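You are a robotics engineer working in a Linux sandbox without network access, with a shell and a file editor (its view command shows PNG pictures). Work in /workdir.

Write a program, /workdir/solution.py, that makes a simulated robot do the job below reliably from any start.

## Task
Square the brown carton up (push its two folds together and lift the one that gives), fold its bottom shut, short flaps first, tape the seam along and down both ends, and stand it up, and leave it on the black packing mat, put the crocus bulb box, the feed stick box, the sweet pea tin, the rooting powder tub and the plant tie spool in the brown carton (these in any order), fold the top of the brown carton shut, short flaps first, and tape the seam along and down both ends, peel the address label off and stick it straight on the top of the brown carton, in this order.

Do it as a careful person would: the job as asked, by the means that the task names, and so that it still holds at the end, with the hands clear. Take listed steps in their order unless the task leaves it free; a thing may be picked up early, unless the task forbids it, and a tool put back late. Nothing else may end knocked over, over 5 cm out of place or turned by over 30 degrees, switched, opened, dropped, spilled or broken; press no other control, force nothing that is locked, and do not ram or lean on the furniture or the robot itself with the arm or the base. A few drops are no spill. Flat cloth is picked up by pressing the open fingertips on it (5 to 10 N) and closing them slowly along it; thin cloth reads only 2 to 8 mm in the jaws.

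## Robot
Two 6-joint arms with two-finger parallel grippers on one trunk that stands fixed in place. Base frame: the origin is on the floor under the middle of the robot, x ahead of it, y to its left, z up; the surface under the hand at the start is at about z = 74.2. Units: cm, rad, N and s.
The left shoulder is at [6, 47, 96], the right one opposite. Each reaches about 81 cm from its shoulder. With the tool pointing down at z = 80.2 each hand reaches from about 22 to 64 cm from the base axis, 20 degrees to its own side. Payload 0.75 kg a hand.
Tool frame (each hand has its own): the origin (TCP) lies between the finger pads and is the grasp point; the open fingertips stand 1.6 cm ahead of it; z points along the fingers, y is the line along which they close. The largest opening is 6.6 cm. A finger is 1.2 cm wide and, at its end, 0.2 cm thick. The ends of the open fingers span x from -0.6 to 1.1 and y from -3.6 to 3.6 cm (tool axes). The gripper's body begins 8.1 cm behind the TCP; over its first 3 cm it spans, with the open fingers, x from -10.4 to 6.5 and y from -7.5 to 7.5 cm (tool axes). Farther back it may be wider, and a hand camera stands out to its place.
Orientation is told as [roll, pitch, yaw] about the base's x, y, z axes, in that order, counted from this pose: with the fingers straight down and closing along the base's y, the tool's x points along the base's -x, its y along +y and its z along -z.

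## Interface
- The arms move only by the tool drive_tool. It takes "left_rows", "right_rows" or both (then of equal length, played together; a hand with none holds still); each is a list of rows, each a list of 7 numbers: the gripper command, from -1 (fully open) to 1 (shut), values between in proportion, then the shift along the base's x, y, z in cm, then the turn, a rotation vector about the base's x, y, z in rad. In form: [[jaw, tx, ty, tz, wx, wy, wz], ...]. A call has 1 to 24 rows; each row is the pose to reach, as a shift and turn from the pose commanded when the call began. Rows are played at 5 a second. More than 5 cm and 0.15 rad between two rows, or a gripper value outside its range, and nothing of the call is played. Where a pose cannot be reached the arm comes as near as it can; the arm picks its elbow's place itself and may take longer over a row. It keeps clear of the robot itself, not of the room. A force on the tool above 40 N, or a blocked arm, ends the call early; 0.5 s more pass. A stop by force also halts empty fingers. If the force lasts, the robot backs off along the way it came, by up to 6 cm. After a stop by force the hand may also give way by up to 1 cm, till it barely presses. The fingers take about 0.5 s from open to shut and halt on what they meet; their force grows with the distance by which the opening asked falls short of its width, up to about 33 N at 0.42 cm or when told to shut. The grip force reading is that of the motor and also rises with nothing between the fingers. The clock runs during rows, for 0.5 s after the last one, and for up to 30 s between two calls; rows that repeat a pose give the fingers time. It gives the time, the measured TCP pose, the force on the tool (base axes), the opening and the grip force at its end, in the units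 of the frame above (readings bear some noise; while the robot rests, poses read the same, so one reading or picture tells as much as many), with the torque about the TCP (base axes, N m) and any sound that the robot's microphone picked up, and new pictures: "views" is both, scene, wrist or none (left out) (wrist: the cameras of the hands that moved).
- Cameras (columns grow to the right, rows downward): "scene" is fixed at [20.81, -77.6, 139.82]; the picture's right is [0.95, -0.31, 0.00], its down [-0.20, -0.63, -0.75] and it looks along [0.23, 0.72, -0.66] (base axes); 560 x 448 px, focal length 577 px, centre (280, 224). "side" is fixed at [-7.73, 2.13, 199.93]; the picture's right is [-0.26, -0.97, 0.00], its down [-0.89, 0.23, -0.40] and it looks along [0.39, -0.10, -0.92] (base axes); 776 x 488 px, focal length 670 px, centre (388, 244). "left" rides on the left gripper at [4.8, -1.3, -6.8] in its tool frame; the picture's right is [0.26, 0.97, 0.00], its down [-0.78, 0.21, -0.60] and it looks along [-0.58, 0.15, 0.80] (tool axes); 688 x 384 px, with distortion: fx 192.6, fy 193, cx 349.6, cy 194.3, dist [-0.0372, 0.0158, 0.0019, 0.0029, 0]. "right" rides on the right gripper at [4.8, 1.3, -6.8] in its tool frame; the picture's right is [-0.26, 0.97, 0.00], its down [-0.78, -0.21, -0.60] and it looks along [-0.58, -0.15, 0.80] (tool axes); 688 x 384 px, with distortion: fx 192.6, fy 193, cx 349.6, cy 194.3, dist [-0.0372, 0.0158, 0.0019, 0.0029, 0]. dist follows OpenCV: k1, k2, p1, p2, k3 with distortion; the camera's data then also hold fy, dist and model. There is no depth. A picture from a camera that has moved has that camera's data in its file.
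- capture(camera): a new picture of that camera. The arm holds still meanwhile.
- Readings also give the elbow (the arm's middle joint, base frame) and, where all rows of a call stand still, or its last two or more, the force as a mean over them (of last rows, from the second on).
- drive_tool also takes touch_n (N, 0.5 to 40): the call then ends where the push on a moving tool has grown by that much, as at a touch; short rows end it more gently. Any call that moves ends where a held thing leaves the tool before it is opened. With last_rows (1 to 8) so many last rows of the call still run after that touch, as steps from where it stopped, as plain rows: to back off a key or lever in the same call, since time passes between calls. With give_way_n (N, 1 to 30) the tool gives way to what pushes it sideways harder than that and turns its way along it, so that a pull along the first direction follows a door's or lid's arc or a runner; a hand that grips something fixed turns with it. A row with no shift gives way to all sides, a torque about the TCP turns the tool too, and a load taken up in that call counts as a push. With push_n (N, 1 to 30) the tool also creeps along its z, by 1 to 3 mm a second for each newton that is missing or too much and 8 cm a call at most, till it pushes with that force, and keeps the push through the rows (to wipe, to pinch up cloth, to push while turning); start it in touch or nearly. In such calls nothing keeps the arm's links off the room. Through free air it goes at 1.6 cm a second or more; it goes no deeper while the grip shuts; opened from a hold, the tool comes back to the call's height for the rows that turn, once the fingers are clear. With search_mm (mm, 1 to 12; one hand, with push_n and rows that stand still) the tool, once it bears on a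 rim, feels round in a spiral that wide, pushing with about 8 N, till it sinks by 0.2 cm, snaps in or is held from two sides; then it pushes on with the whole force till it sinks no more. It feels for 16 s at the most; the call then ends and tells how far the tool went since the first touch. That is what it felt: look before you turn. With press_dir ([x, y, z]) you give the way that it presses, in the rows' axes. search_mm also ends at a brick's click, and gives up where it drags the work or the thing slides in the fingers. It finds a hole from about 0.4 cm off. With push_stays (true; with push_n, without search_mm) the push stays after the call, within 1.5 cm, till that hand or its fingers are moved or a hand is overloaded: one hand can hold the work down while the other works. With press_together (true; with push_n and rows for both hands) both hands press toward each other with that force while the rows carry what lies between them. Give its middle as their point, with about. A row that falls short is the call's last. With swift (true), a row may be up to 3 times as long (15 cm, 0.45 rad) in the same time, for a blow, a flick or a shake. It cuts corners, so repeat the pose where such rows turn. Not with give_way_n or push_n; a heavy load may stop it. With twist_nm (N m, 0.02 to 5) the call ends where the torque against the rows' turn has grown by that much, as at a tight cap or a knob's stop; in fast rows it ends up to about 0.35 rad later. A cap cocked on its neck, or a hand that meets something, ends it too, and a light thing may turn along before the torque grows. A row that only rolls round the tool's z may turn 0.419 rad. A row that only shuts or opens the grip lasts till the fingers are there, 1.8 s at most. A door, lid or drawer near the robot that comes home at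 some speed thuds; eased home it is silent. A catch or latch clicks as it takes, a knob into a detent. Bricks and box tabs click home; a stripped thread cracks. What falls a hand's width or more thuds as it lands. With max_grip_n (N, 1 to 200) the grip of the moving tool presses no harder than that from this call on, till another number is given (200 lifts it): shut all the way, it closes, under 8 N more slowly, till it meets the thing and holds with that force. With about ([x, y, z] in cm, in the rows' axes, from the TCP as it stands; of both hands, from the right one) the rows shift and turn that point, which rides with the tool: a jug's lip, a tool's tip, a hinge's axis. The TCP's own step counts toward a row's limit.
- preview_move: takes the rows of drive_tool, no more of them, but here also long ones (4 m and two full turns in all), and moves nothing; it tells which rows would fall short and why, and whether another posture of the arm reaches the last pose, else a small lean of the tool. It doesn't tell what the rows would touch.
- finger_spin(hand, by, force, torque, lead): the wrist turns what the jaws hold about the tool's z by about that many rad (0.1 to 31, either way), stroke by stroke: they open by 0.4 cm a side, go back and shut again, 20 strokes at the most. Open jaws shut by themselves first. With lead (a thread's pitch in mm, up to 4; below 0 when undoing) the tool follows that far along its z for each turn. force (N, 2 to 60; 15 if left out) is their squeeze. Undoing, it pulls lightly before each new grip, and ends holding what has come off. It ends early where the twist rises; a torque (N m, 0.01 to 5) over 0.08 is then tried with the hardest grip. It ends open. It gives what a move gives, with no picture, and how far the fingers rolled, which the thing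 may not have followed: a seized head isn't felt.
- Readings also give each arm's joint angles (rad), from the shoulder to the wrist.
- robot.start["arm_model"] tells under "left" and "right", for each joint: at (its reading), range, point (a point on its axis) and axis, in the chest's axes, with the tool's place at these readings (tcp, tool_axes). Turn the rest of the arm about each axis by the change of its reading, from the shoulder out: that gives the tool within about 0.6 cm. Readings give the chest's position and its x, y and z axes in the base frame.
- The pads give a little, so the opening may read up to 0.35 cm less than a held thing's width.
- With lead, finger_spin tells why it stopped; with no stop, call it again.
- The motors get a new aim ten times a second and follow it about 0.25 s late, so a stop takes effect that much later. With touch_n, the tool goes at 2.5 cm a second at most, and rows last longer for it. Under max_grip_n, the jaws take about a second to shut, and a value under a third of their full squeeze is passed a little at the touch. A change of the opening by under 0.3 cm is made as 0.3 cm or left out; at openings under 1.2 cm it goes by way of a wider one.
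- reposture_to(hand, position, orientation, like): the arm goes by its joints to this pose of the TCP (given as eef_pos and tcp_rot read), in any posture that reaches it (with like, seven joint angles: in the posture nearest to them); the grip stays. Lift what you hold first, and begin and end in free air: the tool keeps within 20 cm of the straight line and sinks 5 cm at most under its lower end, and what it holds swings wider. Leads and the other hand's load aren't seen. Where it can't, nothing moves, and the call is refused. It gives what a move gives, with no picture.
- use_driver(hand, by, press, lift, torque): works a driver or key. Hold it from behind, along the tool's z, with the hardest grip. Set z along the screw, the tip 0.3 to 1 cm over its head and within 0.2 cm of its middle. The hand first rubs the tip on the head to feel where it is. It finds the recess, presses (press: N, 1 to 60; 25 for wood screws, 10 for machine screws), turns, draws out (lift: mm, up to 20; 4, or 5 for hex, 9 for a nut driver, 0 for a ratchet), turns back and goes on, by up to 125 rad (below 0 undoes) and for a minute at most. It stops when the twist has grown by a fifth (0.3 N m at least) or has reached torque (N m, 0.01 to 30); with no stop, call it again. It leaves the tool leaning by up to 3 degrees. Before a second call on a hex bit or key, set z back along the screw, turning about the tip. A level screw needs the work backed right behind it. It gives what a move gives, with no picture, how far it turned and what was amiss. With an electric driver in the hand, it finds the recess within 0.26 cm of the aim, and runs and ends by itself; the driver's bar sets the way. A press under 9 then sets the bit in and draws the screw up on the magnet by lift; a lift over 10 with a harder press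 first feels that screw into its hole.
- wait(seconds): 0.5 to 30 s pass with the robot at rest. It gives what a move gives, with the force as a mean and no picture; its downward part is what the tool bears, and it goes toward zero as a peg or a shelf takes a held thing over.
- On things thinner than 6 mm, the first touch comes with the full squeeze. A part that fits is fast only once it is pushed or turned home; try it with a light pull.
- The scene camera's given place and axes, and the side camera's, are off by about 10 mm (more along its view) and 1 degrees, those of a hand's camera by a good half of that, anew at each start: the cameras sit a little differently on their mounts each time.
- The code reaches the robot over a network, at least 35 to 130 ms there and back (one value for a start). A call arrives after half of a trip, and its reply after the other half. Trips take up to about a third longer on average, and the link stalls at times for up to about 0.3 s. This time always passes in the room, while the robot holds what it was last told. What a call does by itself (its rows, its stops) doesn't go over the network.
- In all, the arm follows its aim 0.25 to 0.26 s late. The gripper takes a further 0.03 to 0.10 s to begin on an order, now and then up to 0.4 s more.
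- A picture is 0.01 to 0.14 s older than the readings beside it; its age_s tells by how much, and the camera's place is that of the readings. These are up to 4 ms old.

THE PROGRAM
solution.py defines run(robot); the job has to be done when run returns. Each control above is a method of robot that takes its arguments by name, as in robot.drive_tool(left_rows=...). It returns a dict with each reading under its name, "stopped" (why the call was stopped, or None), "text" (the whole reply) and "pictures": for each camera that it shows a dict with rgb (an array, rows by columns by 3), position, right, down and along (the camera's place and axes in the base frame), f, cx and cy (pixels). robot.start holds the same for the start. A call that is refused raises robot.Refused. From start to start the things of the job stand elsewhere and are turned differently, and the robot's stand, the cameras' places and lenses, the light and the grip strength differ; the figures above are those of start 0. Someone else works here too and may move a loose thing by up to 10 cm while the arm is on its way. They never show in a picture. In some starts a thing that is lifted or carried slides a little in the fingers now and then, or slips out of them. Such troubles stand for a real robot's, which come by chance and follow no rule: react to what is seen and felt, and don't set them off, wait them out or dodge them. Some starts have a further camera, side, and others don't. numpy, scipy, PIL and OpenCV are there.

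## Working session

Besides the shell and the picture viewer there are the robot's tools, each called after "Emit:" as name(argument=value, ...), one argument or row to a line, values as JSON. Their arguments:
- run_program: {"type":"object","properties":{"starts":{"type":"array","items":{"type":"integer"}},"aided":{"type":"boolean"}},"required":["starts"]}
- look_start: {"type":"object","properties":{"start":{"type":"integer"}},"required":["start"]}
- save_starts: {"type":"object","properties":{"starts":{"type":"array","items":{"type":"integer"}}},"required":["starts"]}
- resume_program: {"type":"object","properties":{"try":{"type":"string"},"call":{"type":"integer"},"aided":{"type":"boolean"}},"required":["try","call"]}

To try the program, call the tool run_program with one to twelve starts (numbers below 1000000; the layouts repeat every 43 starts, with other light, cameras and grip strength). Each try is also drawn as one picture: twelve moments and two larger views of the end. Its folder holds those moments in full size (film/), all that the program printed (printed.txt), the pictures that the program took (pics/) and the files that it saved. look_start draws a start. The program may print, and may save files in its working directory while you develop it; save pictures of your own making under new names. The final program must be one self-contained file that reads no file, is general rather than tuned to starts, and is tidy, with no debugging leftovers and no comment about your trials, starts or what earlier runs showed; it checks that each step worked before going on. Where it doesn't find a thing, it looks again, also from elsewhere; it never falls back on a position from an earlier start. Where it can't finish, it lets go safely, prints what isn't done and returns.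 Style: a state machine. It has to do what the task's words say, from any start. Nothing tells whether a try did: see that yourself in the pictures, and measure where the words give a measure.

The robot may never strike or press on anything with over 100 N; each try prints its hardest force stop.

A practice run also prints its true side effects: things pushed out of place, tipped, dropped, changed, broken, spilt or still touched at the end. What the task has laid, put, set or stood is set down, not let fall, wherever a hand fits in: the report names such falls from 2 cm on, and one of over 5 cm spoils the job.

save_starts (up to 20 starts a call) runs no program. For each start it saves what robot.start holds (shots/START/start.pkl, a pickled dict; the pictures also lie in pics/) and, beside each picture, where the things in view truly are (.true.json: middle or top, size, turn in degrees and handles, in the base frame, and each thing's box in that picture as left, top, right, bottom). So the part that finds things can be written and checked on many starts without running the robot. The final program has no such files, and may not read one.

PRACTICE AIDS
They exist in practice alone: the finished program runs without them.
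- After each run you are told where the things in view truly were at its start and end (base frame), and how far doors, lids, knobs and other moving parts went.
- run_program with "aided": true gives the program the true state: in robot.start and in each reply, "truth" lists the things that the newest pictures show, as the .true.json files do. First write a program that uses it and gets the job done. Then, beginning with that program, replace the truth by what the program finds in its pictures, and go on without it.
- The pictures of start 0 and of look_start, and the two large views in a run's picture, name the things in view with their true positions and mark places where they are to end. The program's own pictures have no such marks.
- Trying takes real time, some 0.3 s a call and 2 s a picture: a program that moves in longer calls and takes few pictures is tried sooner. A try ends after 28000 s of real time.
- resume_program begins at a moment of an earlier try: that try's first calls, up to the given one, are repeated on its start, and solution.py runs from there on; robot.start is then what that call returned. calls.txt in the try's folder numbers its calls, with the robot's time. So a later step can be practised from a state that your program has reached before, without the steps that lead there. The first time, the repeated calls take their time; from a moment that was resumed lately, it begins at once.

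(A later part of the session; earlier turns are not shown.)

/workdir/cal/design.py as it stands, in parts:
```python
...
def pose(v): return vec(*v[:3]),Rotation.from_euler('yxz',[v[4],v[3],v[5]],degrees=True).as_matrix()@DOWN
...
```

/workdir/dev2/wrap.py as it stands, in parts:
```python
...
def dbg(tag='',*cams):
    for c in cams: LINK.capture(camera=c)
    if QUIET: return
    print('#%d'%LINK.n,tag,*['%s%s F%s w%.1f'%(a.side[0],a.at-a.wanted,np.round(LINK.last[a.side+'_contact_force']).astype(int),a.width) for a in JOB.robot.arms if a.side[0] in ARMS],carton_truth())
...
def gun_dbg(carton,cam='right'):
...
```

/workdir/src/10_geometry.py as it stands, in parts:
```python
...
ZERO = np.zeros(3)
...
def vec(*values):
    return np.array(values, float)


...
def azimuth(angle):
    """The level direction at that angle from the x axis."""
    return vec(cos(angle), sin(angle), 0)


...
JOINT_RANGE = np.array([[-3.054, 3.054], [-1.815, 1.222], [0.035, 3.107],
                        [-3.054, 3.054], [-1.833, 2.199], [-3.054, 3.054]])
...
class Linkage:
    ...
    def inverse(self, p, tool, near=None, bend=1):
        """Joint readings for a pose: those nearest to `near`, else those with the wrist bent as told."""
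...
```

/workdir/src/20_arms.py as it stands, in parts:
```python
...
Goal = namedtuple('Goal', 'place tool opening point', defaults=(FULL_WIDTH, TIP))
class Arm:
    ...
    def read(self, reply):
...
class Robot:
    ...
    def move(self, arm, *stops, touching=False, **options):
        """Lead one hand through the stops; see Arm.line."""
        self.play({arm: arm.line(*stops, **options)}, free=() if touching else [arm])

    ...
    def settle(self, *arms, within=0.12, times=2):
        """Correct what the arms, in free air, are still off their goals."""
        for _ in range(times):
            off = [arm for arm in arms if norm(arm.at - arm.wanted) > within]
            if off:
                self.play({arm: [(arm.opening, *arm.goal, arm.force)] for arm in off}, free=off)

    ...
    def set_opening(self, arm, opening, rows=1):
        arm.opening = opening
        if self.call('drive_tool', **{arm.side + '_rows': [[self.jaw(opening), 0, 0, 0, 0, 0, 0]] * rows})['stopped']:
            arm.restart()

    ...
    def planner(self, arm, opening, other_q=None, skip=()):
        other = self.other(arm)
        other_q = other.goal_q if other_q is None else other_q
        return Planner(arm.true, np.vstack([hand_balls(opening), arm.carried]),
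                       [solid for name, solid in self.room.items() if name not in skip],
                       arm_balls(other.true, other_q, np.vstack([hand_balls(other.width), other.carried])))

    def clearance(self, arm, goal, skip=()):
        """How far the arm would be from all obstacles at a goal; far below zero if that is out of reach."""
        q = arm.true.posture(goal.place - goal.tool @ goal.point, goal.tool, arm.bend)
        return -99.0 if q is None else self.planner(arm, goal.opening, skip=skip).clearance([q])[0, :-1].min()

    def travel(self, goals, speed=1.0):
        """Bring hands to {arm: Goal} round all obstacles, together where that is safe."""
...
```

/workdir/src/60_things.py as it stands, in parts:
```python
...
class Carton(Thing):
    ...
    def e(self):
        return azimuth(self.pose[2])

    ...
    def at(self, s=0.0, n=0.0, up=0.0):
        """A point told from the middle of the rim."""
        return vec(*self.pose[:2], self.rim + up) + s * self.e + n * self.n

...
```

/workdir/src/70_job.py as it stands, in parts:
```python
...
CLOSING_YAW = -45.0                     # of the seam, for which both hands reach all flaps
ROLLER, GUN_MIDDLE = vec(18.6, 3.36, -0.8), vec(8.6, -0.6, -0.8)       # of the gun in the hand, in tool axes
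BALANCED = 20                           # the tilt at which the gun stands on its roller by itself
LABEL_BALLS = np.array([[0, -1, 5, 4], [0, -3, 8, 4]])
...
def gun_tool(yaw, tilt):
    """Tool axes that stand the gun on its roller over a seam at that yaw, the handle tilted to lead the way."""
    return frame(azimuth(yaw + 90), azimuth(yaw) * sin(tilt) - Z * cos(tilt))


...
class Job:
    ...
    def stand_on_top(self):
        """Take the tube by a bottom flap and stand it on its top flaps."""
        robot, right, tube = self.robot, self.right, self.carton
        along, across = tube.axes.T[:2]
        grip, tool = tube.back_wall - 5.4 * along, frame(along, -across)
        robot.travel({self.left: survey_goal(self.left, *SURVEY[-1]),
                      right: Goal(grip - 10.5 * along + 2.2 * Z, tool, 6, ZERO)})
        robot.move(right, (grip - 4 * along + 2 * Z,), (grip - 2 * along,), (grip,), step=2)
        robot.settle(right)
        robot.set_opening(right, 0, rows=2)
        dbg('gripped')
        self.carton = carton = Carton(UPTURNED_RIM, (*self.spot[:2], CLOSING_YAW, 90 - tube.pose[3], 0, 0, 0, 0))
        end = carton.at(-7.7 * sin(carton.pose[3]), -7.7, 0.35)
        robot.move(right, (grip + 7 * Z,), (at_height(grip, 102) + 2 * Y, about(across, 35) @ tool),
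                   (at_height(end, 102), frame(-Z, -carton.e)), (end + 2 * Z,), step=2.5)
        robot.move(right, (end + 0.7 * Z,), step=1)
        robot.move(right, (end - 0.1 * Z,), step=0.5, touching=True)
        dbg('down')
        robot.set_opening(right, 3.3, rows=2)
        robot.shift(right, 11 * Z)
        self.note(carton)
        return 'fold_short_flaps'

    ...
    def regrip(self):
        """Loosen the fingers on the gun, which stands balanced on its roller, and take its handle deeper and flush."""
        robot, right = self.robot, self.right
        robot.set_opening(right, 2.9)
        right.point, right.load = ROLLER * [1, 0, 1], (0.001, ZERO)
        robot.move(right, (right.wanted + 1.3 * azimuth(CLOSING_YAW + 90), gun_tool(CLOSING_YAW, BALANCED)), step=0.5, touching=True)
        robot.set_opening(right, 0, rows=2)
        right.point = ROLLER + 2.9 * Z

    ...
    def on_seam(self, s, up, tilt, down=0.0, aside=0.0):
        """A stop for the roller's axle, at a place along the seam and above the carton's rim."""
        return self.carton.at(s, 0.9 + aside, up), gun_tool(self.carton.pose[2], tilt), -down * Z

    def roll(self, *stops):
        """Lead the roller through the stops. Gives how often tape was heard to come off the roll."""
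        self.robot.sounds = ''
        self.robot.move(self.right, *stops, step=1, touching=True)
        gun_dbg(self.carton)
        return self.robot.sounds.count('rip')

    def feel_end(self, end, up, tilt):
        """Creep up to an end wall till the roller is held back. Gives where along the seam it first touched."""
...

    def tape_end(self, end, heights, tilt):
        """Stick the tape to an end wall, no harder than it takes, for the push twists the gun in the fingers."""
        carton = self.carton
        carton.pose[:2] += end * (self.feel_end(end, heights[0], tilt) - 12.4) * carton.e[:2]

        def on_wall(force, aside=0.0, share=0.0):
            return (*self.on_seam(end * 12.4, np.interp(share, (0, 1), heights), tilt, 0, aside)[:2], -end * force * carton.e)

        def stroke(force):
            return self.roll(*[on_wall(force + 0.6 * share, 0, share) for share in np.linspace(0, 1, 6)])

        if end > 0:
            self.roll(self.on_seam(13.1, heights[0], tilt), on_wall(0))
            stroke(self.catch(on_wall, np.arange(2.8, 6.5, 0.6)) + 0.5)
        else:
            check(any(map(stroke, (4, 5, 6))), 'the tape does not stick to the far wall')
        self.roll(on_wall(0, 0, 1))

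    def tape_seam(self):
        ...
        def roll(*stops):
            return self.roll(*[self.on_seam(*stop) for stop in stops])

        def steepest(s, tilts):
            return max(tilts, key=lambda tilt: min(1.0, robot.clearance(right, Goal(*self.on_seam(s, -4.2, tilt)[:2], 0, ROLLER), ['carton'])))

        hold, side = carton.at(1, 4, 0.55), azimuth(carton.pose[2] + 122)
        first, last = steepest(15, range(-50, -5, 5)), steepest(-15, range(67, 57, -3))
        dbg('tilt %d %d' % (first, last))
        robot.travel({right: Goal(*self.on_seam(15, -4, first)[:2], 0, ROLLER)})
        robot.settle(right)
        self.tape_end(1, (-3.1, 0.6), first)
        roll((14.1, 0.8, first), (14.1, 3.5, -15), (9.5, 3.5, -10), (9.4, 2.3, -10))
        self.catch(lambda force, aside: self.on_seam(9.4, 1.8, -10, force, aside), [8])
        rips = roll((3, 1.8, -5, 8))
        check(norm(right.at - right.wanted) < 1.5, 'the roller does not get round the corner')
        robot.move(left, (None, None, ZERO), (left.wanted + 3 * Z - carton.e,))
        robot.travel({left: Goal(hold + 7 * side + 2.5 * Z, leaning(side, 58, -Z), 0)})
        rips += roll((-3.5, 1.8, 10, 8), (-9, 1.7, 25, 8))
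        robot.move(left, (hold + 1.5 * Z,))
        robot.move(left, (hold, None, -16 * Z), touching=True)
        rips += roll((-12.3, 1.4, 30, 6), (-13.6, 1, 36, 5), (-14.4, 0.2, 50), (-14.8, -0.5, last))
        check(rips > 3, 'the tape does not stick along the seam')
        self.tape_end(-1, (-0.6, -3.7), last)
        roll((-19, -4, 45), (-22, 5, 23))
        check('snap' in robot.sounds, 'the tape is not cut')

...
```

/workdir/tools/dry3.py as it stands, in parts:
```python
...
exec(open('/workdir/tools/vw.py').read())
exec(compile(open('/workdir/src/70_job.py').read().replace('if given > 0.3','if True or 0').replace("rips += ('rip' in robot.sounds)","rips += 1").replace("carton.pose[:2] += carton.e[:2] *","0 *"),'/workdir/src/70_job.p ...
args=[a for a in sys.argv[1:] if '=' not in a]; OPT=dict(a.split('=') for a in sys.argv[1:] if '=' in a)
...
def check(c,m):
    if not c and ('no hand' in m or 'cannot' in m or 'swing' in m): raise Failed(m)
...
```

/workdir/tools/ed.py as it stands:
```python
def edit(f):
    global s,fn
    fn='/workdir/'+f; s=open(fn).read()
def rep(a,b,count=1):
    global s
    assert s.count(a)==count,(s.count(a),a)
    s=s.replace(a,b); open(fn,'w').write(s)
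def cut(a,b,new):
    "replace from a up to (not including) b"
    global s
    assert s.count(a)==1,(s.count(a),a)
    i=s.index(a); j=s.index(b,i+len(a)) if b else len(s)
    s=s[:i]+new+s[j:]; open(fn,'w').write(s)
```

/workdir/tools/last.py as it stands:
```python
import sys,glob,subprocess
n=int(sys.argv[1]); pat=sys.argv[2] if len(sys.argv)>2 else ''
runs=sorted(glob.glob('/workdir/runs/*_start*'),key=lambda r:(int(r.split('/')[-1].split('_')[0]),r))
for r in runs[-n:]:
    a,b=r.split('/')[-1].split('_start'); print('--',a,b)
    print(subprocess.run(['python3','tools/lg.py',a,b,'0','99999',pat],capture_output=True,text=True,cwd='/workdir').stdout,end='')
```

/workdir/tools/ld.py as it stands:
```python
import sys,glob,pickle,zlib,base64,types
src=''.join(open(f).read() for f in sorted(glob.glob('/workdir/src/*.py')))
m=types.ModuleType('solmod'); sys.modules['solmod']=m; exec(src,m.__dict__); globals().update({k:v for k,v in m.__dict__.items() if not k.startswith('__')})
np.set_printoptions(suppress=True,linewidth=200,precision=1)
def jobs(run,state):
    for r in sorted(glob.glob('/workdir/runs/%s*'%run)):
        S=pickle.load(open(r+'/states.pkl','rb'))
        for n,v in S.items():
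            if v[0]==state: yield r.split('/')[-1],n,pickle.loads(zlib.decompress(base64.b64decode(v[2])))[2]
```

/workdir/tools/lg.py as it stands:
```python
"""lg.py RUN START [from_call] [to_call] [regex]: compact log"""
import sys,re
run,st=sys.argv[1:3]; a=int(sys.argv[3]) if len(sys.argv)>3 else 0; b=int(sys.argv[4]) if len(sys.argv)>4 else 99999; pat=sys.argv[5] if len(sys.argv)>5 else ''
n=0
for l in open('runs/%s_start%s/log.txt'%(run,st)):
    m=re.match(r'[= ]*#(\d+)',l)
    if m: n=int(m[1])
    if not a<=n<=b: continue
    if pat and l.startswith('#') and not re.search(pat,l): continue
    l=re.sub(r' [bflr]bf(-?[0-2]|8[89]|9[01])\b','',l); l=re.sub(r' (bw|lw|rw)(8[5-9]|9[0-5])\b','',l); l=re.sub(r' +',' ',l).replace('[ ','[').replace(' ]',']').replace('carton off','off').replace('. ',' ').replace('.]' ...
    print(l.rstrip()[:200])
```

```bash
cd /workdir; cat > tmp/e.py <<'EOF'
exec(open('tools/ed.py').read()); edit('src/70_job.py')
rep("BALANCED = 20  ","BALANCED = 22.5")
rep('''        robot.set_opening(right, 2.9)
        right.point, right.load = ROLLER * [1, 0, 1], (0.001, ZERO)
        robot.move(right, (right.wanted + 1.3 * azimuth(CLOSING_YAW + 90), gun_tool(CLOSING_YAW, BALANCED)), step=0.5, touching=True)
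''','''        robot.set_opening(right, 2.8)
        right.point, right.load = ROLLER * [1, 0, 1], (0.001, ZERO)
        tool = gun_tool(CLOSING_YAW, BALANCED)
        robot.move(right, *[(right.wanted + tool @ vec(along, 0, deeper), tool)
                            for along, deeper in ((-0.6, 0.4), (0.6, 1), (-0.6, 1.4), (0, 1.4))], step=0.7, touching=True)
''')
rep('"""Loosen the fingers on the gun, which stands balanced on its roller, and take its handle deeper and flush."""','"""Loosen the fingers on the gun, which stands balanced on its roller, and wriggle them deeper onto its handle."""')
rep('''        self.robot.sounds = ''
        self.robot.move(self.right, *stops, step=1, touching=True)
        gun_dbg(self.carton)
        return self.robot.sounds.count('rip')''','''        before = self.robot.sounds.count('rip')
        self.robot.move(self.right, *stops, step=1, touching=True)
        gun_dbg(self.carton)
        return self.robot.sounds.count('rip') - before''')
rep("        robot.settle(right)\n        self.tape_end(1,","        robot.settle(right)\n        robot.sounds = ''\n        self.tape_end(1,")
rep("check('snap' in robot.sounds, 'the tape is not cut')","check(robot.sounds.count('snap') == 1, 'the tape is not cut in one piece')")
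EOF
python3 tmp/e.py; cat > tmp/t.py <<'EOF'
exec(open('tools/ld.py').read())
np.set_printoptions(precision=2)
for r,n,J in jobs('172','put_gun_away'):
    R=J.right; J.robot.left.goal_q=J.robot.left.goal_q
    o=[]
    for t in (64,67,70,73,76,80,85):
        g=Goal(*J.on_seam(-13,-4.2,t)[:2],0,ROLLER); q=R.true.inverse(g.place-g.tool@g.point,g.tool,R.goal_q)
        if q is None: o.append('x'); continue
        m=np.minimum(q-JOINT_RANGE[:,0],JOINT_RANGE[:,1]-q)
        c=J.robot.planner(R,0,skip=['carton']).clearance([q])[0]; names=[k for k in J.robot.room if k!='carton']+['arm']
        o.append('%d:j%d %.2f %s %.1f'%(t,m.argmin()+1,m.min(),names[c.argmin()][:5],c.min()))
    print(r[-2:],int(J.carton.rim),J.carton.pose[:3].round(),' | '.join(o))
EOF
python3 tmp/t.py
```

```text
45 91 [ 40. -11. -47.] 64:j2 0.66 arm 5.3 | 67:j2 0.63 arm 5.6 | 70:j2 0.60 arm 6.0 | 73:j2 0.57 pole 6.0 | 76:j2 0.55 stand 5.4 | 80:j2 0.51 stand 4.2 | 85:j2 0.46 stand 2.7
49 91 [ 36. -14. -45.] 64:j5 0.74 pole 3.0 | 67:j2 0.72 pole 2.5 | 70:j2 0.69 pole 2.1 | 73:j2 0.66 pole 1.7 | 76:j2 0.63 pole 1.3 | 80:j2 0.59 pole 1.0 | 85:j2 0.54 pole 0.6
49 84 [ 37. -14. -50.] 64:j2 0.51 stand 1.6 | 67:j2 0.48 stand 0.7 | 70:j2 0.45 stand -0.1 | 73:j2 0.42 stand -1.0 | 76:j2 0.39 stand -1.8 | 80:j2 0.35 stand -3.0 | 85:j2 0.30 stand -4.5
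51 91 [ 39. -11. -46.] 64:j2 0.66 arm 5.3 | 67:j2 0.63 pole 4.9 | 70:j2 0.60 pole 4.6 | 73:j2 0.58 pole 4.2 | 76:j2 0.55 pole 3.9 | 80:j2 0.51 pole 3.6 | 85:j2 0.47 stand 2.7
51 84 [ 39. -10. -48.] 64:j2 0.44 stand 1.6 | 67:j2 0.41 stand 0.7 | 70:j2 0.38 stand -0.1 | 73:j2 0.35 stand -1.0 | 76:j2 0.32 stand -1.8 | 80:j2 0.28 stand -3.0 | 85:j2 0.23 stand -4.5
55 91 [ 39. -10. -45.] 64:j2 0.64 arm 5.3 | 67:j2 0.61 pole 5.4 | 70:j2 0.59 pole 5.0 | 73:j2 0.56 pole 4.7 | 76:j2 0.53 pole 4.4 | 80:j2 0.49 pole 4.1 | 85:j2 0.45 stand 2.7
55 84 [ 40. -10. -49.] 64:j2 0.42 stand 1.6 | 67:j2 0.40 stand 0.7 | 70:j2 0.37 stand -0.1 | 73:j2 0.34 stand -1.0 | 76:j2 0.31 stand -1.8 | 80:j2 0.27 stand -3.0 | 85:j2 0.22 stand -4.5
59 91 [ 39. -11. -46.] 64:j2 0.66 arm 5.3 | 67:j2 0.63 pole 4.9 | 70:j2 0.60 pole 4.6 | 73:j2 0.57 pole 4.3 | 76:j2 0.55 pole 4.0 | 80:j2 0.51 pole 3.6 | 85:j2 0.46 stand 2.7
59 84 [ 39. -10. -48.] 64:j2 0.43 stand 1.6 | 67:j2 0.40 stand 0.7 | 70:j2 0.37 stand -0.1 | 73:j2 0.34 stand -1.0 | 76:j2 0.31 stand -1.8 | 80:j2 0.27 stand -3.0 | 85:j2 0.22 stand -4.5
60 91 [ 39. -12. -44.] 64:j2 0.73 arm 5.3 | 67:j2 0.70 pole 5.1 | 70:j2 0.67 pole 4.7 | 73:j2 0.64 pole 4.4 | 76:j2 0.61 pole 4.1 | 80:j2 0.58 pole 3.7 | 85:j2 0.53 stand 2.7
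61 91 [ 40. -11. -48.] 64:j2 0.65 arm 5.3 | 67:j2 0.62 arm 5.7 | 70:j2 0.59 arm 6.0 | 73:j2 0.56 pole 5.9 | 76:j2 0.54 stand 5.4 | 80:j2 0.50 stand 4.2 | 85:j2 0.46 stand 2.7
61 84 [ 40. -10. -50.] 64:j2 0.42 stand 1.6 | 67:j2 0.39 stand 0.7 | 70:j2 0.36 stand -0.1 | 73:j2 0.33 stand -1.0 | 76:j2 0.30 stand -1.8 | 80:j2 0.26 stand -3.0 | 85:j2 0.21 stand -4.5
62 91 [ 37. -14. -46.] 64:j2 0.75 pole 4.0 | 67:j2 0.72 pole 3.5 | 70:j2 0.69 pole 3.1 | 73:j2 0.66 pole 2.8 | 76:j2 0.64 pole 2.5 | 80:j2 0.60 pole 2.1 | 85:j2 0.55 pole 1.8
63 91 [ 37. -11. -43.] 64:j2 0.71 pole 3.7 | 67:j2 0.68 pole 3.3 | 70:j2 0.66 pole 2.9 | 73:j2 0.63 pole 2.5 | 76:j2 0.60 pole 2.2 | 80:j2 0.56 pole 1.9 | 85:j2 0.52 pole 1.5
63 84 [ 39. -10. -47.] 64:j2 0.46 stand 1.6 | 67:j2 0.43 stand 0.7 | 70:j2 0.40 stand -0.1 | 73:j2 0.37 stand -1.0 | 76:j2 0.34 stand -1.8 | 80:j2 0.30 stand -3.0 | 85:j2 0.26 stand -4.5
64 91 [ 36. -10. -43.] 64:j2 0.68 pole 2.5 | 67:j2 0.66 pole 2.1 | 70:j2 0.63 pole 1.7 | 73:j2 0.60 pole 1.4 | 76:j2 0.57 pole 1.0 | 80:j2 0.53 pole 0.7 | 85:j2 0.49 pole 0.3
65 91 [ 40. -11. -42.] 64:j2 0.72 arm 5.5 | 67:j2 0.69 pole 5.5 | 70:j2 0.66 pole 5.1 | 73:j2 0.63 pole 4.7 | 76:j2 0.60 pole 4.4 | 80:j2 0.57 pole 4.0 | 85:j2 0.52 stand 2.7
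65 84 [ 41. -11. -48.] 64:j2 0.44 stand 1.6 | 67:j2 0.41 stand 0.7 | 70:j2 0.39 stand -0.1 | 73:j2 0.36 stand -1.0 | 76:j2 0.33 stand -1.8 | 80:j2 0.29 stand -3.0 | 85:j2 0.24 stand -4.5
```

```bash
cd /workdir; cat > tmp/e.py <<'EOF'
exec(open('tools/ed.py').read()); edit('src/70_job.py')
cut("    def tape_end(self","        def stroke(force)",'''    def tape_end(self, end, first, last):
        """Roll along an end wall from one (height, tilt) to another, gently, for the push twists the gun in the fingers."""
        carton = self.carton
        carton.pose[:2] += end * (self.feel_end(end, *first) - 12.4) * carton.e[:2]

        def on_wall(force, aside=0.0, share=0.0):
            return (*self.on_seam(end * 12.4, *(first + (last - first) * share), 0, aside)[:2], -end * force * carton.e)

''')
rep("self.roll(self.on_seam(13.1, heights[0], tilt), on_wall(0))","self.roll(self.on_seam(13.1, *first), on_wall(0))")
cut("        def steepest(s, tilts):","        robot.settle(right)\n        robot.sounds",'''        def steepest(s, up, tilts):
            return max(tilts, key=lambda tilt: min(1, robot.clearance(right, Goal(*self.on_seam(s, up, tilt)[:2], 0, ROLLER), ['carton'])))

        hold, side = carton.at(1, 4, 0.55), azimuth(carton.pose[2] + 122)
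        first = steepest(15, -4.2, range(-50, -5, 5))
        corner, last = (steepest(-14, up, range(78, 57, -2)) for up in (-0.9, -4))
        dbg('tilt %d %d %d' % (first, corner, last))
        robot.travel({right: Goal(*self.on_seam(15, -4, first)[:2], 0, ROLLER)})
''')
rep("self.tape_end(1, (-3.1, 0.6), first)","self.tape_end(1, vec(-3.1, first), vec(0.6, first))")
rep("(-14.8, -0.5, last))","(-14.8, -0.5, corner))")
rep("self.tape_end(-1, (-0.6, -3.7), last)","self.tape_end(-1, vec(-0.6, corner), vec(-3.7, last))")
EOF
python3 tmp/e.py; grep -n "^STAND" src/*.py; ./mk -r 172 'seal:*' COUNT=2 SIDE=1 tmp/look.py >/dev/null
```

```text
src/40_cameras.py:4:STAND = Solid((0, 0, 76), (41, 120, 12))
```

Emit:
resume_program(
  try="172_start57",
  call=161,
  aided=true,
)

```text
start 57: the program ran to its end; ended at 1189 s after 652 calls; force stops 0; side effects: none; picture: runs/191_start57/film.png
truly, at the start (base frame, cm): brown carton middle [43.5, -9.5, 74.4], turned -90.0 degrees; black packing mat top [43.5, -17.0, 74.2], turned 90.0 degrees; crocus bulb box middle [32.5, 18.8, 76.0], turned -115.0 degrees; brown carton inside top [39.0, -9.5, 82.0], turned -90.0 degrees; feed stick box middle [45.0, 12.5, 75.2], turned -87.0 degrees; sweet pea tin middle [53.0, 8.1, 75.2], turned -117.0 degrees; rooting powder tub middle [64.0, -10.7, 76.0], turned -69.0 degrees; plant tie spool middle [61.9, 14.8, 76.0], turned -19.0 degrees; address label middle [66.5, -27.0, 81.5], turned -90.0 degrees; brown carton left bottom flap middle [35.0, -6.0, 75.0], turned to 0.0 degrees (shut 90.0, open 0.0); brown carton left wall middle [43.5, -6.0, 75.0], turned to 2.0 degrees (shut 90.0, open 0.0); brown carton front bottom flap middle [34.6, -9.5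, 74.4], turned to 0.0 degrees (shut 90.0, open 0.0); brown carton back bottom flap middle [34.6, -24.5, 75.3], turned to 0.0 degrees (shut 90.0, open 0.0); brown carton back wall middle [43.5, -24.5, 75.3], turned to 178.0 degrees (shut 90.0, open 0.0); brown carton right bottom flap middle [35.0, -28.0, 74.6], turned to -0.0 degrees (shut 90.0, open 0.0); brown carton left top flap middle [52.0, -6.0, 75.0], turned to 0.0 degrees (shut 90.0, open 0.0)
truly, at the end (base frame, cm): brown carton middle [44.4, -4.6, 86.8], turned 141.0 degrees; crocus bulb box middle [33.7, 29.2, 76.0], turned -32.0 degrees; brown carton inside top [39.6, -10.6, 91.3], turned 141.0 degrees; feed stick box middle [45.0, 12.5, 75.2], turned -87.0 degrees; sweet pea tin middle [53.0, 8.1, 75.2], turned -117.0 degrees; rooting powder tub middle [55.1, 19.7, 76.0], turned -6.0 degrees; plant tie spool middle [61.9, 14.8, 76.0], turned -19.0 degrees; address label middle [66.5, -27.0, 81.5], turned -90.0 degrees; red tape gun middle [47.9, -46.2, 76.9], turned 5.0 degrees; brown carton back wall middle [34.3, -16.2, 86.8], turned to 92.4 degrees (shut 90.0, open 0.0); hanging planter middle [62.0, 31.0, 121.1], turned 90.0 degrees; brown carton back bottom flap middle [36.7, -13.2, 91.9], turned to 90.1 degrees (shut 90.0, open 0.0); brown carton left bottom flap middle [45.2, -14.9, 91.4], turned to 91.4 degrees (shut 90.0, open 0.0); brown carton left wall middle [48.1, -17.4, 86.8], turned to 87.6 degrees (shut 90.0, open 0.0); brown carton back top flap middle [34.3, -16.2, 78.0], turned to 0.1 degrees (shut 90.0, open 0.0); tube plug middle [54.6, 54.4, 74.7], turned -90.0 degrees
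truly, parts that move: brown carton left bottom flap turns from 90 (shut) to 0 (open) degrees: 0 at the start, 0 to 91.7 on the way, 91.4 at the end; brown carton left wall turns from 90 (shut) to 0 (open) degrees: 2 at the start, 2 to 87.6 on the way, 87.6 at the end; brown carton front bottom flap turns from 90 (shut) to 0 (open) degrees: 0 at the start, 0 to 90.4 on the way, 90.4 at the end; brown carton back bottom flap turns from 90 (shut) to 0 (open) degrees: 0 at the start, -1.4 to 90.5 on the way, 90.1 at the end; brown carton back wall turns from 90 (shut) to 0 (open) degrees: 178 at the start, 92.4 to 178 on the way, 92.4 at the end; brown carton right bottom flap turns from 90 (shut) to 0 (open) degrees: -0 at the start, -0 to 94.2 on the way, 93.5 at the end; brown carton left top flap turns from 90 (shut) to 0 (open) degrees: 0 at the start, 0 to 0 on the way, 0 at the end; brown carton right wall turns from 90 (shut) to 0 (open) degrees: 87.4 at the start, 87.4 to 87.6 on the way, 87.6 at the end
14:57:46 seal: the tape is not cut in one piece
 seal: the tape does not stick to the far wall
 seal: the tape does not stick along the seam
 seal: the tape does not stick along the seam
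 seal: the tape is not cut in one piece
 seal: the tape does not stick to the far wall
 Traceback Failed it did not work in 6 tries [('step', 2152)]
 end #813 t1189 real 700
```

Emit:
resume_program(
  try="172_start64",
  call=585,
  aided=true,
)

```text
start 64: the program ran to its end; ended at 1308 s after 236 calls; force stops 0; side effects: none; picture: runs/192_start64/film.png
truly, at the start (base frame, cm): brown carton middle [38.5, 0.5, 74.4], turned -90.0 degrees; black packing mat top [38.5, -7.0, 74.2], turned 90.0 degrees; crocus bulb box middle [33.4, 27.2, 76.0], turned -89.0 degrees; brown carton inside top [34.0, 0.5, 82.0], turned -90.0 degrees; feed stick box middle [42.5, 24.8, 75.2], turned -70.0 degrees; sweet pea tin middle [54.4, 19.2, 75.1], turned -37.0 degrees; rooting powder tub middle [56.6, 27.4, 76.0], turned -85.0 degrees; plant tie spool middle [56.5, 3.4, 76.0], turned 29.0 degrees; address label middle [61.5, -17.0, 81.5], turned -90.0 degrees; brown carton back bottom flap middle [29.6, -14.5, 75.3], turned to 0.0 degrees (shut 90.0, open 0.0); brown carton back wall middle [38.5, -14.5, 75.3], turned to 178.0 degrees (shut 90.0, open 0.0); brown carton left wall middle [38.5, 4.0, 75.0], turned to 2.0 degrees (shut 90.0, open 0.0); brown carton left bottom flap middle [30.0, 4.0, 75.0], turned to 0.0 degrees (shut 90.0, open 0.0); brown carton left top flap middle [47.0, 4.0, 75.0], turned to 0.0 degrees (shut 90.0, open 0.0); brown carton front bottom flap middle [29.6, 0.5, 74.4], turned to 0.0 degrees (shut 90.0, open 0.0); brown carton back top flap middle [47.4, -14.5, 75.3], turned to 0.0 degrees (shut 90.0, open 0.0)
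truly, at the end (base frame, cm): brown carton middle [31.9, -16.2, 79.4], turned 133.0 degrees; address label middle [61.5, -17.0, 81.5], turned -90.0 degrees; brown carton right wall middle [29.7, -2.5, 79.4], turned to 87.4 degrees (shut 90.0, open 0.0); brown carton right top flap middle [32.4, -5.2, 84.0], turned to 91.9 degrees (shut 90.0, open 0.0); brown carton left wall middle [45.0, -18.9, 79.4], turned to 87.4 degrees (shut 90.0, open 0.0); brown carton left top flap middle [42.2, -16.2, 83.8], turned to 94.9 degrees (shut 90.0, open 0.0); red tape gun middle [42.8, -36.8, 76.9], turned 8.0 degrees; label feeder middle [64.1, -17.0, 77.7], turned -90.0 degrees; brown carton back top flap middle [39.9, -7.9, 84.5], turned to 90.4 degrees (shut 90.0, open 0.0); brown carton front top flap middle [34.7, -13.6, 84.5], turned to 90.2 degrees (shut 90.0, open 0.0); brown carton back wall middle [42.7, -5.3, 79.4], turned to 92.6 degrees (shut 90.0, open 0.0); leaflet middle [72.9, 12.0, 87.3], turned -90.0 degrees
truly, parts that move: brown carton back bottom flap turns from 90 (shut) to 0 (open) degrees: 0 at the start, 0 to 90 on the way, 90 at the end; brown carton back wall turns from 90 (shut) to 0 (open) degrees: 178 at the start, 92.6 to 178 on the way, 92.6 at the end; brown carton left wall turns from 90 (shut) to 0 (open) degrees: 2 at the start, 2 to 87.4 on the way, 87.4 at the end; brown carton left bottom flap turns from 90 (shut) to 0 (open) degrees: 0 at the start, 0 to 89.8 on the way, 89.7 at the end; brown carton left top flap turns from 90 (shut) to 0 (open) degrees: 0 at the start, 0 to 95.1 on the way, 94.9 at the end; brown carton front bottom flap turns from 90 (shut) to 0 (open) degrees: 0 at the start, 0 to 90.1 on the way, 90 at the end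; brown carton back top flap turns from 90 (shut) to 0 (open) degrees: 0 at the start, -38.1 to 90.4 on the way, 90.4 at the end; brown carton front top flap turns from 90 (shut) to 0 (open) degrees: -37.4 at the start, -37.4 to 90.5 on the way, 90.2 at the end
15:10:07 seal: the tape is not cut in one piece
 end #821 t1307 real 283
```

```bash
cd /workdir; python3 tools/last.py 2 'rel|inhand|lags|tilt' | cut -c1-100
```

```text
-- 191 57
== #161 t264 r0 seal
 #164 MOVED brown carton by [-0.7 -0.7 0 0 0] in seal>fold_long_flaps
#189 inhand h[-4.8 0.3 -0.2] c[4.5 -1.3 -0.2] lean -1.6 w2.20 roll 10.5
#190 tilt -50 78 78 l[-0.1 0.1 0.5] F[1 0 19] w6.6 r[-0.3 0.1 -0.7] F[0 -1 -10] w2.2 _[44.5 -5.9 86.
#191 inhand h[-4.2 0.4 -0.3] c[5.1 -1.4 -0.3] lean -1.6 w2.20
#lags 12.099999999999996 [-3 -3 -2 -2 -1 2 5]
#203 [12.2 0.8 -3.5] rel [12.2 0.9 -3.8 -50 0.3] F [6 5 -7] w2.20 off [-0.6 0 2.1]
#206 [12.2 0.9 -3.4] rel [12.3 0.9 -3.8 -50 0.3] F [5 4 -6] w2.20 off [-0.7 -0.1 2.1]
#209 [12.1 0.9 -3.4] rel [12.3 0.9 -3.8 -50 0.3] F [7 6 -8] w2.20 off [-0.7 -0.1 2.1]
 #210 heard rip
#212 [12.1 0.8 -3.3] rel [12.3 1 -3.9 -49.7 -0.2] F [5 3 -6] w2.20 off [-0.7 -0.1 2.1]
#215 [11.7 0.9 0.1] rel [12.3 0.9 -1.2 -48.3 0.7] F [3 -1 -10] w2.23 off [-0.7 -0.1 2.1]
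#218 [11.9 0.9 -0.1] rel [12.5 1.1 -1.3 -47.5 0.3] F [1 0 -8] w2.23 off [-0.7 -0.1 2.1]
#222 [9.2 0.9 2.2] rel [9.5 2 1.7 -9.3 -3.4] F [1 0 0] w2.20 off [-0.6 0 2.1]
#225 [9.4 1 1.6] rel [9.2 1.6 1.4 -10.6 -2.1] F [2 2 8] w2.20 off [-0.6 0 2.1]
#228 [9 0.9 1.6] rel [8.7 1.5 1.4 -11.9 -1.7] F [2 1 -3] w2.20 off [-0.6 0 2.1]
 #229 heard snap, rip
#231 [9.7 -0.6 1.3] rel [8.9 0.1 1.3 -12.7 -1.7] F [4 6 3] w2.26 off [-0.7 -0.1 2.1]
 #232 heard rrip
#234 [3.4 0.7 1.3] rel [2.3 -0.4 1.5 -8.5 0] F [3 5 3] w2.26 off [-0.7 1.2 2.1]
 #237 heard rrrrip
#239 [-9 1 1.7] rel [-8.2 -0.6 1.5 25.8 1] F [4 -4 3] w2.20 off [-0.7 1.4 2.1]
 #242 heard rip
#245 [-14.8 0.8 -0.7] rel [-14.3 -1.2 -0.7 78 1.8] F [7 -4 -2] w2.17 off [-0.7 1.5 2.1]
#lags 12.699999999999998 [-2 -1 1 4 7]
 #252 heard rrip
#254 [-12.4 0.6 -3.5] rel [-12.9 -1.6 -4.1 78 2.2] F [-1 -2 -1] w2.20 off [0.2 1.5 2.1]
#257 [-12.4 0.6 -3.8] rel [-13 -1.5 -4.3 77.4 2.2] F [2 -3 -2] w2.20 off [0.2 1.5 2.1]
 #259 heard snap
#261 [-22.1 0.8 4.2] rel [-23.1 -0.8 3.8 21.9 2.6] F [-1 1 -9] w2.20 off [0.2 1.5 2.1]
seal: the tape is not cut in one piece
#308 inhand h[-4.3 0.2 -2] c[5.1 -1.5 -1.6] lean 0.9 w1.74 roll 10.5
#309 tilt -50 78 78 l[-0.1 0.1 0.5] F[0 1 19] w6.6 r[-0.3 0.2 -0.8] F[-1 0 -10] w1.7 _[44.8 -5.6 86.
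#310 inhand h[-3.8 0.4 -2] c[5.5 -1.4 -1.8] lean 0.0 w1.74
#lags 12.399999999999997 [-2 -2 -2 -1 1 4]
#321 [12.3 1 -3.5] rel [12.3 -0.2 -4.2 -49.6 -1] F [6 5 -6] w1.74 off [-0.9 0 1.4]
#324 [12.3 1 -3.4] rel [12.3 -0.1 -4.2 -49.6 -1.4] F [5 4 -7] w1.74 off [-0.9 0 1.4]
 #325 heard rip
#327 [12.2 0.9 -3.4] rel [12.2 -0.2 -4.1 -50 -1] F [6 4 -6] w1.74 off [-1 0 1.4]
#330 [11.9 0.9 0.1] rel [12.2 -0.6 -0.7 -50.7 -0.6] F [4 0 -10] w1.77 off [-1.2 0.2 2.4]
#333 [12.1 1 -0] rel [12.4 -0.4 -0.8 -50 -1] F [1 0 -9] w1.77 off [-1.2 0.2 2.4]
#337 [9.2 0.9 2.4] rel [9.9 -0.3 1.6 -9.7 -2.1] F [1 1 -1] w1.74 off [-1.2 0.2 2.4]
 #338 heard snap, rip
#340 [9.5 1 2] rel [9.9 -0.8 1.4 -9.8 -0.4] F [2 0 9] w1.74 off [-1.1 0 2.4]
 #341 heard rrip
#343 [3.4 0.9 2] rel [3.6 -1.1 1.4 -5.5 0.6] F [3 5 7] w1.74 off [-1.1 0 2.4]
 #345 heard rip
 #346 heard rrrip
#348 [-8.9 1.1 2] rel [-7.7 -1 1.5 25.7 1.4] F [4 -5 5] w1.74 off [-1.1 0 2.4]
 #351 heard rip
#354 [-14.8 0.8 -0.6] rel [-13.6 -1.2 -0.5 78.6 1.6] F [6 -6 -2] w1.74 off [-1.1 0 2.4]
 #359 heard rip
#lags 12.699999999999998 [3 6 9 12 14]
#363 [-13.1 0.6 -3.4] rel [-13.1 -2.9 -4 78 5] F [-5 -3 0] w1.77 off [-0.2 0 2.4]
#366 [-12.9 0.7 -3.3] rel [-13 -2.9 -4.3 76.8 5] F [-5 -2 0] w1.83 off [-0.3 0.1 2.4]
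#369 [-12.8 0.6 -3.3] rel [-12.9 -2.7 -4.4 76.8 4.6] F [-5 -2 0] w1.86 off [-0.3 0.1 2.4]
seal: the tape does not stick to the far wall
 #374 heard snap
 #394 MOVED brown carton by [0.2 1 0 2 0] in seal>fold_long_flaps
#417 inhand h[-4.5 0.2 -1.3] c[4.8 -1.6 -1.1] lean -0.4 w1.86 roll 10.5
#418 tilt -50 78 78 l[0 0.1 0.5] F[0 1 18] w6.6 r[-0.3 0.2 -0.8] F[2 -2 -9] w1.9 _[44.7 -5.1 86.8] y
#421 inhand h[-4 0.4 -1.3] c[5.3 -1.5 -1.3] lean -2.0 w1.86
#lags 12.399999999999997 [-3 -3 -3 -3 0 2]
#432 [12.3 0.7 -3.5] rel [12.5 -0.2 -4.2 -49 0.5] F [5 4 -6] w1.86 off [-0.9 0.1 0.8]
#435 [12.1 0.8 -3.5] rel [12.4 -0.3 -4.2 -49.4 0.9] F [7 4 -7] w1.86 off [-0.9 0.1 0.8]
#438 [12.1 0.7 -3.5] rel [12.4 -0.3 -4.2 -49.4 0.9] F [9 5 -8] w1.86 off [-0.9 0.1 0.8]
 #439 heard rip
#441 [12 0.7 -3.4] rel [12.4 -0.3 -4.2 -49.4 0.9] F [6 2 -6] w1.86 off [-0.9 0.1 0.8]
#444 [11.7 0.8 -0] rel [12.2 -0.7 -1.1 -49.1 2.2] F [4 -1 -10] w1.89 off [-0.9 0.1 1.8]
#447 [11.9 0.8 -0.1] rel [12.4 -0.6 -1.1 -48.4 1.8] F [0 -1 -8] w1.89 off [-0.9 0.1 1.8]
#451 [9.1 0.8 2.4] rel [9.8 -0.4 1.8 -9.3 0] F [1 1 0] w1.86 off [-0.9 0.1 1.8]
 #452 heard snap, rip
#454 [9.3 1 1.9] rel [9.8 -0.6 1.4 -9.4 0.9] F [0 1 10] w1.86 off [-0.9 0 1.8]
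#457 [3.5 0.8 1.9] rel [4 -1.1 1.4 -3.9 2.5] F [2 4 6] w1.86 off [-0.9 0 1.8]
 #460 heard snap
#462 [-9 0.9 1.7] rel [-8.1 -1.2 1.4 25.3 3.6] F [3 -5 4] w1.86 off [-0.9 0 1.8]
#468 [-14.9 0.8 -0.6] rel [-13.9 -1.2 -0.3 78.6 3.2] F [6 -5 -2] w1.83 off [-0.9 0 1.8]
seal: the tape does not stick along the seam
#518 inhand h[-4.5 0.3 -1.4] c[4.8 -1.6 -1.1] lean 0.3 w1.86 roll 10.5
#519 tilt -50 78 78 l[-0.2 0.1 0.5] F[-1 1 19] w6.6 r[-0.3 0.2 -0.8] F[-1 1 -9] w1.9 _[44.7 -4.9 86.
#522 inhand h[-4 0.4 -1.3] c[5.4 -1.5 -1.3] lean -1.4 w1.86
#lags 12.099999999999996 [-1 -2 -2 -2 -1 2 5]
#534 [12.3 0.9 -3.4] rel [12.3 0 -4.2 -49 -0.6] F [4 4 -5] w1.86 off [-0.7 0.1 1.3]
#537 [12.2 0.8 -3.4] rel [12.4 0.1 -4.2 -49 -0.6] F [5 3 -6] w1.86 off [-0.7 0.1 1.3]
#540 [12.2 0.9 -3.4] rel [12.4 0.1 -4.2 -49 -0.6] F [8 4 -6] w1.86 off [-0.7 0.1 1.3]
 #541 heard rip
#543 [12.2 0.9 -3.3] rel [12.4 0.1 -4.2 -49 -0.6] F [6 2 -5] w1.86 off [-0.7 0.1 1.3]
#546 [11.9 0.8 0] rel [12.3 -0.2 -1.3 -48.3 0.7] F [4 0 -10] w1.92 off [-0.7 0.1 1.3]
#549 [12 0.8 0] rel [12.4 -0.3 -1.2 -48 1.2] F [-1 0 -9] w1.89 off [-0.7 0.1 1.3]
#553 [9.2 0.8 2.3] rel [9.8 0 1.7 -9.3 -0.8] F [0 0 0] w1.83 off [-0.7 0.1 1.3]
 #554 heard snap, rip
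#556 [9.4 0.8 1.9] rel [9.8 -0.2 1.5 -9.3 0.1] F [1 1 8] w1.83 off [-0.8 -0.1 1.3]
 #557 heard rip
#559 [3.6 0.7 1.9] rel [4 -1 1.4 -3.9 2.5] F [4 5 6] w1.83 off [-0.7 -0.2 1.3]
 #562 heard snap
#564 [-9 0.9 1.8] rel [-8.4 -1 1.4 25.3 3] F [4 -4 4] w1.83 off [-0.7 -0.2 1.3]
#570 [-14.9 0.8 -0.6] rel [-14.2 -1.2 -0.3 78.6 2.8] F [6 -6 -2] w1.83 off [-0.7 -0.2 1.3]
seal: the tape does not stick along the seam
#620 inhand h[-4.3 0.2 -1.9] c[5 -1.4 -1.4] lean 1.5 w1.74 roll 10.5
#621 tilt -50 78 78 l[-0.1 0.1 0.5] F[0 1 19] w6.6 r[-0.4 0.2 -0.9] F[0 0 -8] w1.7 _[44.6 -4.9 86.8]
#624 inhand h[-3.8 0.3 -2] c[5.5 -1.4 -1.6] lean 0.8 w1.77
#lags 12.399999999999997 [-3 -3 -2 -2 1 4]
#635 [12.2 0.9 -3.5] rel [12.3 0.3 -4.3 -49.2 -1.9] F [6 5 -7] w1.77 off [-1 0 1.3]
#638 [12.2 0.9 -3.5] rel [12.3 0.4 -4.2 -49.6 -2.3] F [7 4 -5] w1.77 off [-1 0 1.3]
 #639 heard rip
#641 [12.2 0.9 -3.5] rel [12.2 0.1 -4.1 -50 -1.5] F [6 1 -6] w1.77 off [-1 0 1.3]
#644 [11.9 0.8 -0.1] rel [12.3 -0.3 -0.9 -50 -1.5] F [3 -1 -11] w1.77 off [-1.2 0.3 2.3]
#647 [12 0.9 -0] rel [12.3 -0.3 -0.8 -49.7 -1] F [1 1 -8] w1.77 off [-1.2 0.3 2.3]
#651 [9.1 0.9 2.4] rel [10.1 0.2 1.5 -9.1 -3.3] F [1 0 0] w1.74 off [-1.2 0.3 2.3]
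 #652 heard snap, rip
#654 [9.5 1 2.1] rel [10.1 0 1.4 -9.2 -2.5] F [1 1 9] w1.77 off [-1.2 0.1 2.3]
 #655 heard rrip
#657 [3.5 0.8 2] rel [4 -0.8 1.4 -4.6 -0.1] F [3 4 8] w1.77 off [-1.2 0 2.3]
 #660 heard rrrrip
#662 [-8.8 1.1 2] rel [-7.6 -0.8 1.5 26.1 0.9] F [4 -4 4] w1.77 off [-1.2 0 2.3]
 #665 heard rip
#668 [-15 0.7 -0.6] rel [-13.7 -1 -0.4 78.6 1.1] F [4 -5 -2] w1.77 off [-1.1 0 2.3]
#lags 12.999999999999998 [3 6 9 12]
 #674 heard rip
#676 [-12.9 0.7 -3.3] rel [-13.2 -3.2 -3.9 78 6.2] F [-5 -1 0] w1.77 off [-0.1 0 2.3]
#679 [-12.9 0.7 -3.5] rel [-13.1 -3.3 -4.2 77.4 6.6] F [2 -3 -1] w1.77 off [-0.1 0 2.3]
 #681 heard snap
#683 [-21.8 0.9 4.3] rel [-22.3 -2.3 3.7 23.7 6.8] F [-1 0 -9] w1.77 off [-0.1 0 2.3]
seal: the tape is not cut in one piece
#733 inhand h[-4.5 0.3 -1.1] c[4.8 -1.5 -1.1] lean -1.4 w1.86 roll 10.5
#734 tilt -50 78 78 l[-0.2 0 0.5] F[-1 5 18] w6.6 r[-0.2 0.1 -0.7] F[2 0 -9] w1.9 _[44.5 -4.5 86.8] 
#736 inhand h[-4.1 0.3 -1.3] c[5.2 -1.5 -1.3] lean -1.8 w1.86
#lags 12.099999999999996 [-2 -1 -2 -3 0 3 5]
#748 [12.3 0.9 -3.5] rel [12.4 -0.2 -4.3 -49.4 0.8] F [6 5 -6] w1.86 off [-0.7 0.1 1.2]
#751 [12.3 0.9 -3.6] rel [12.4 -0.2 -4.3 -49.4 0.8] F [7 4 -6] w1.86 off [-0.7 0.1 1.2]
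 #752 heard rip
#754 [12.3 0.9 -3.5] rel [12.4 -0.2 -4.3 -49.4 0.8] F [7 3 -6] w1.86 off [-0.7 0.1 1.2]
#757 [11.9 0.8 -0] rel [12.3 -0.7 -1.3 -48.9 2.6] F [3 0 -10] w1.92 off [-0.7 0.1 1.2]
#760 [11.9 0.9 -0] rel [12.4 -0.5 -1.4 -48.1 2.2] F [0 1 -10] w1.92 off [-0.7 0.1 1.2]
#764 [9.2 0.8 2.2] rel [9.7 -0.4 1.6 -9.4 0.9] F [1 2 0] w1.86 off [-0.7 0.1 1.2]
 #765 heard snap, rip
#767 [9.5 1 2] rel [9.8 -0.5 1.4 -9.4 0.9] F [0 1 9] w1.86 off [-0.7 0.1 1.2]
 #768 heard rrip
#770 [3.6 1 1.9] rel [3.7 -0.4 1.4 -4.7 0.9] F [4 4 6] w1.86 off [-0.7 0 1.2]
 #773 heard rrrrip
#775 [-9 1.1 1.8] rel [-8 -0.4 1.5 25.8 1.5] F [4 -4 4] w1.86 off [-0.7 0 1.2]
 #778 heard rip
#781 [-14.8 0.9 -0.6] rel [-14 -0.6 -0.3 78.6 1.3] F [7 -5 -2] w1.86 off [-0.7 -0.1 1.2]
#lags 12.699999999999998 [-2 1 4 7 9]
#790 [-12.6 0.7 -3.2] rel [-12.9 -2.8 -3.5 78.6 6.9] F [-4 0 0] w1.86 off [0.1 -0.1 1.2]
#793 [-12.4 0.7 -3.1] rel [-12.9 -3.1 -3.7 78 8.2] F [-5 1 -1] w1.92 off [0.1 -0.1 1.2]
#796 [-12.2 0.8 -3.3] rel [-12.9 -3.4 -4.3 76.7 9] F [-5 0 0] w1.95 off [0.1 -0.1 1.2]
seal: the tape does not stick to the far wall
 #801 heard snap
Traceback Failed it did not work in 6 tries [('step', 2152)]
end #813 t1189 real 700
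-- 192 64
== #585 t973 r0 seal
 #588 MOVED brown carton by [-0.7 -0.8 0 1 0] in seal>fold_long_flaps
#613 inhand h[-4.3 0 -2] c[5 -1.9 -2.3] lean -3.0 w1.83 roll 10.5
#614 tilt -50 76 66 l[0.3 -0.1 0.2] F[-1 1 14] w6.6 r[-0.1 -0.1 -0.5] F[1 0 -9] w1.8 _[31.9 -16.2 79
#617 inhand h[-4.5 -0.1 -2] c[4.8 -2 -2.2] lean -2.6 w1.83
#lags 11.799999999999995 [0 0 0 1 1 2 3 7]
#630 [12.5 0.7 -3.5] rel [12.4 -1.1 -4.4 -48.9 1.4] F [4 4 -8] w1.83 off [0.2 0 0.2]
#633 [12.4 0.8 -3.4] rel [12.3 -0.9 -4.2 -49.3 1] F [5 2 -9] w1.83 off [0.2 0 0.2]
#636 [12.4 0.9 -3.3] rel [12.3 -0.9 -4.1 -49.3 1] F [7 3 -7] w1.83 off [0.2 0 0.2]
 #637 heard rip
#639 [12.4 0.9 -3.3] rel [12.2 -0.9 -4 -49.7 1] F [7 4 -7] w1.83 off [0.2 0 0.2]
#642 [12.3 0.7 0.1] rel [12.4 -1.2 -1.2 -48.2 1.8] F [10 6 -11] w1.84 off [0.2 0 0.2]
#645 [12.3 0.7 0] rel [12.3 -1.4 -1.1 -48.5 2.2] F [2 3 -7] w1.84 off [0.2 0 0.2]
#649 [9.3 1 2.2] rel [9.6 -1 1.5 -9.3 1.7] F [1 1 -1] w1.83 off [0.2 0 0.2]
#652 [9.5 1.1 1.8] rel [9.7 -1.1 1.2 -8.8 2.1] F [0 0 9] w1.83 off [0.2 0 0.2]
#655 [9.4 1.1 1.9] rel [9.8 -0.8 1.2 -8.9 1.2] F [2 3 -3] w1.83 off [0.2 0 0.2]
#658 [9.5 -0.3 1.9] rel [9.8 -2.5 1.2 -8.8 2.1] F [1 6 3] w1.83 off [0.2 0 0.2]
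#661 [9.4 -0.4 2] rel [9.7 -2.4 1.2 -9.3 1.7] F [1 6 -5] w1.83 off [0.2 0 0.2]
 #662 heard snap, rip
#664 [9.8 2.2 1.8] rel [10 -0.5 1.2 -8.8 3.8] F [-1 -6 6] w1.83 off [0.2 0 0.2]
 #665 heard rrip
#667 [3.6 0.8 1.7] rel [3.9 -0.8 1.2 -3.6 4.5] F [2 4 3] w1.83 off [0.2 -1.3 0.2]
 #670 heard rrrrip
#672 [-8.9 0.6 1.5] rel [-8.3 -0.9 1.3 25.6 5.5] F [5 -4 4] w1.83 off [0.2 -1.3 0.2]
 #675 heard rip
#678 [-14.7 0.7 -0.6] rel [-14.2 -0.9 0 77.4 5.9] F [8 -6 1] w1.83 off [0.2 -1.3 0.2]
 #684 heard rip
#lags 12.699999999999998 [-1 0 1 4 7]
 #685 heard rip
#687 [-12.3 0.5 -3.9] rel [-12.9 -1.5 -3.9 68.3 6.8] F [-12 4 -8] w1.84 off [1.1 -1.3 0.2]
#690 [-12.3 0.6 -4.4] rel [-12.9 -1.6 -4.3 66.9 7.7] F [-9 5 -8] w1.84 off [1.1 -1.3 0.2]
 #692 heard snap
#694 [-21.8 0.8 4] rel [-22.3 -1.3 3.7 24.3 7.7] F [-7 6 -7] w1.84 off [1.1 -1.3 0.2]
seal: the tape is not cut in one piece
#743 inhand h[-4.2 0.2 -1.6] c[5.1 -1.7 -2.1] lean -4.7 w1.88 roll 10.5
#744 tilt -50 76 66 l[-0.1 -0.2 0.2] F[0 2 16] w6.6 r[-0.4 0.1 -0.7] F[1 1 -9] w1.9 _[31.9 -16.2 79.
#745 inhand h[-4.4 0.1 -1.6] c[4.9 -1.8 -2.1] lean -4.4 w1.88
#lags 12.099999999999996 [-2 -3 -2 -1 0 3 6]
#757 [12.3 0.6 -3.5] rel [12.4 -1.6 -4.3 -49.2 3.6] F [5 4 -9] w1.88 off [-0.3 0 0.3]
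#760 [12.2 0.7 -3.4] rel [12.5 -1.4 -4.1 -49.3 3.2] F [5 2 -8] w1.88 off [-0.3 0 0.3]
 #761 heard rip
#763 [12.2 0.6 -3.3] rel [12.4 -1.5 -4.1 -49.5 3.2] F [6 2 -7] w1.88 off [-0.3 0 0.3]
 #764 heard rip
#766 [12 0.6 0.2] rel [12.3 -1.5 -0.7 -49.6 3.6] F [8 5 -11] w1.91 off [-0.3 0 0.3]
#769 [12 0.5 0.1] rel [12.4 -1.8 -1 -48.8 4] F [3 3 -9] w1.91 off [-0.3 0 0.3]
#773 [9.3 0.9 2.4] rel [10.3 -1.2 1.5 -7.9 2.9] F [0 0 -1] w1.88 off [-0.3 0 0.3]
 #774 heard rip
#776 [9.6 1 1.9] rel [10.1 -1.2 1.3 -8.8 3] F [1 1 9] w1.88 off [-0.3 0 0.3]
 #777 heard rrip
#779 [3.5 0.9 1.9] rel [4 -1.5 1.2 -4 4] F [3 5 5] w1.88 off [-0.3 0 0.3]
 #782 heard rrrrip
#784 [-9 1 1.7] rel [-8 -1.2 1.2 25.2 4.2] F [5 -4 4] w1.88 off [-0.3 0 0.3]
 #787 heard rip
#790 [-14.8 0.8 -0.7] rel [-13.8 -1.1 -0.7 76.2 4.1] F [7 -5 0] w1.88 off [-0.3 0 0.3]
 #794 heard rip
#lags 12.699999999999998 [2 5 8 10 13]
 #797 heard rrip
#799 [-12.9 0.5 -4] rel [-13.1 -1.8 -4.5 66.9 4.2] F [-14 5 -8] w1.91 off [0.5 0 0.3]
#802 [-12.9 0.5 -4.4] rel [-13.1 -2 -4.8 65.7 5] F [-9 5 -10] w1.91 off [0.5 0 0.3]
 #803 heard snap
#806 [-22 0.7 4] rel [-22.3 -1.5 3.4 23.2 5.1] F [-7 5 -8] w1.91 off [0.5 0 0.3]
== #806 t1270 r264 put_gun_away
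end #821 t1307 real 283
```

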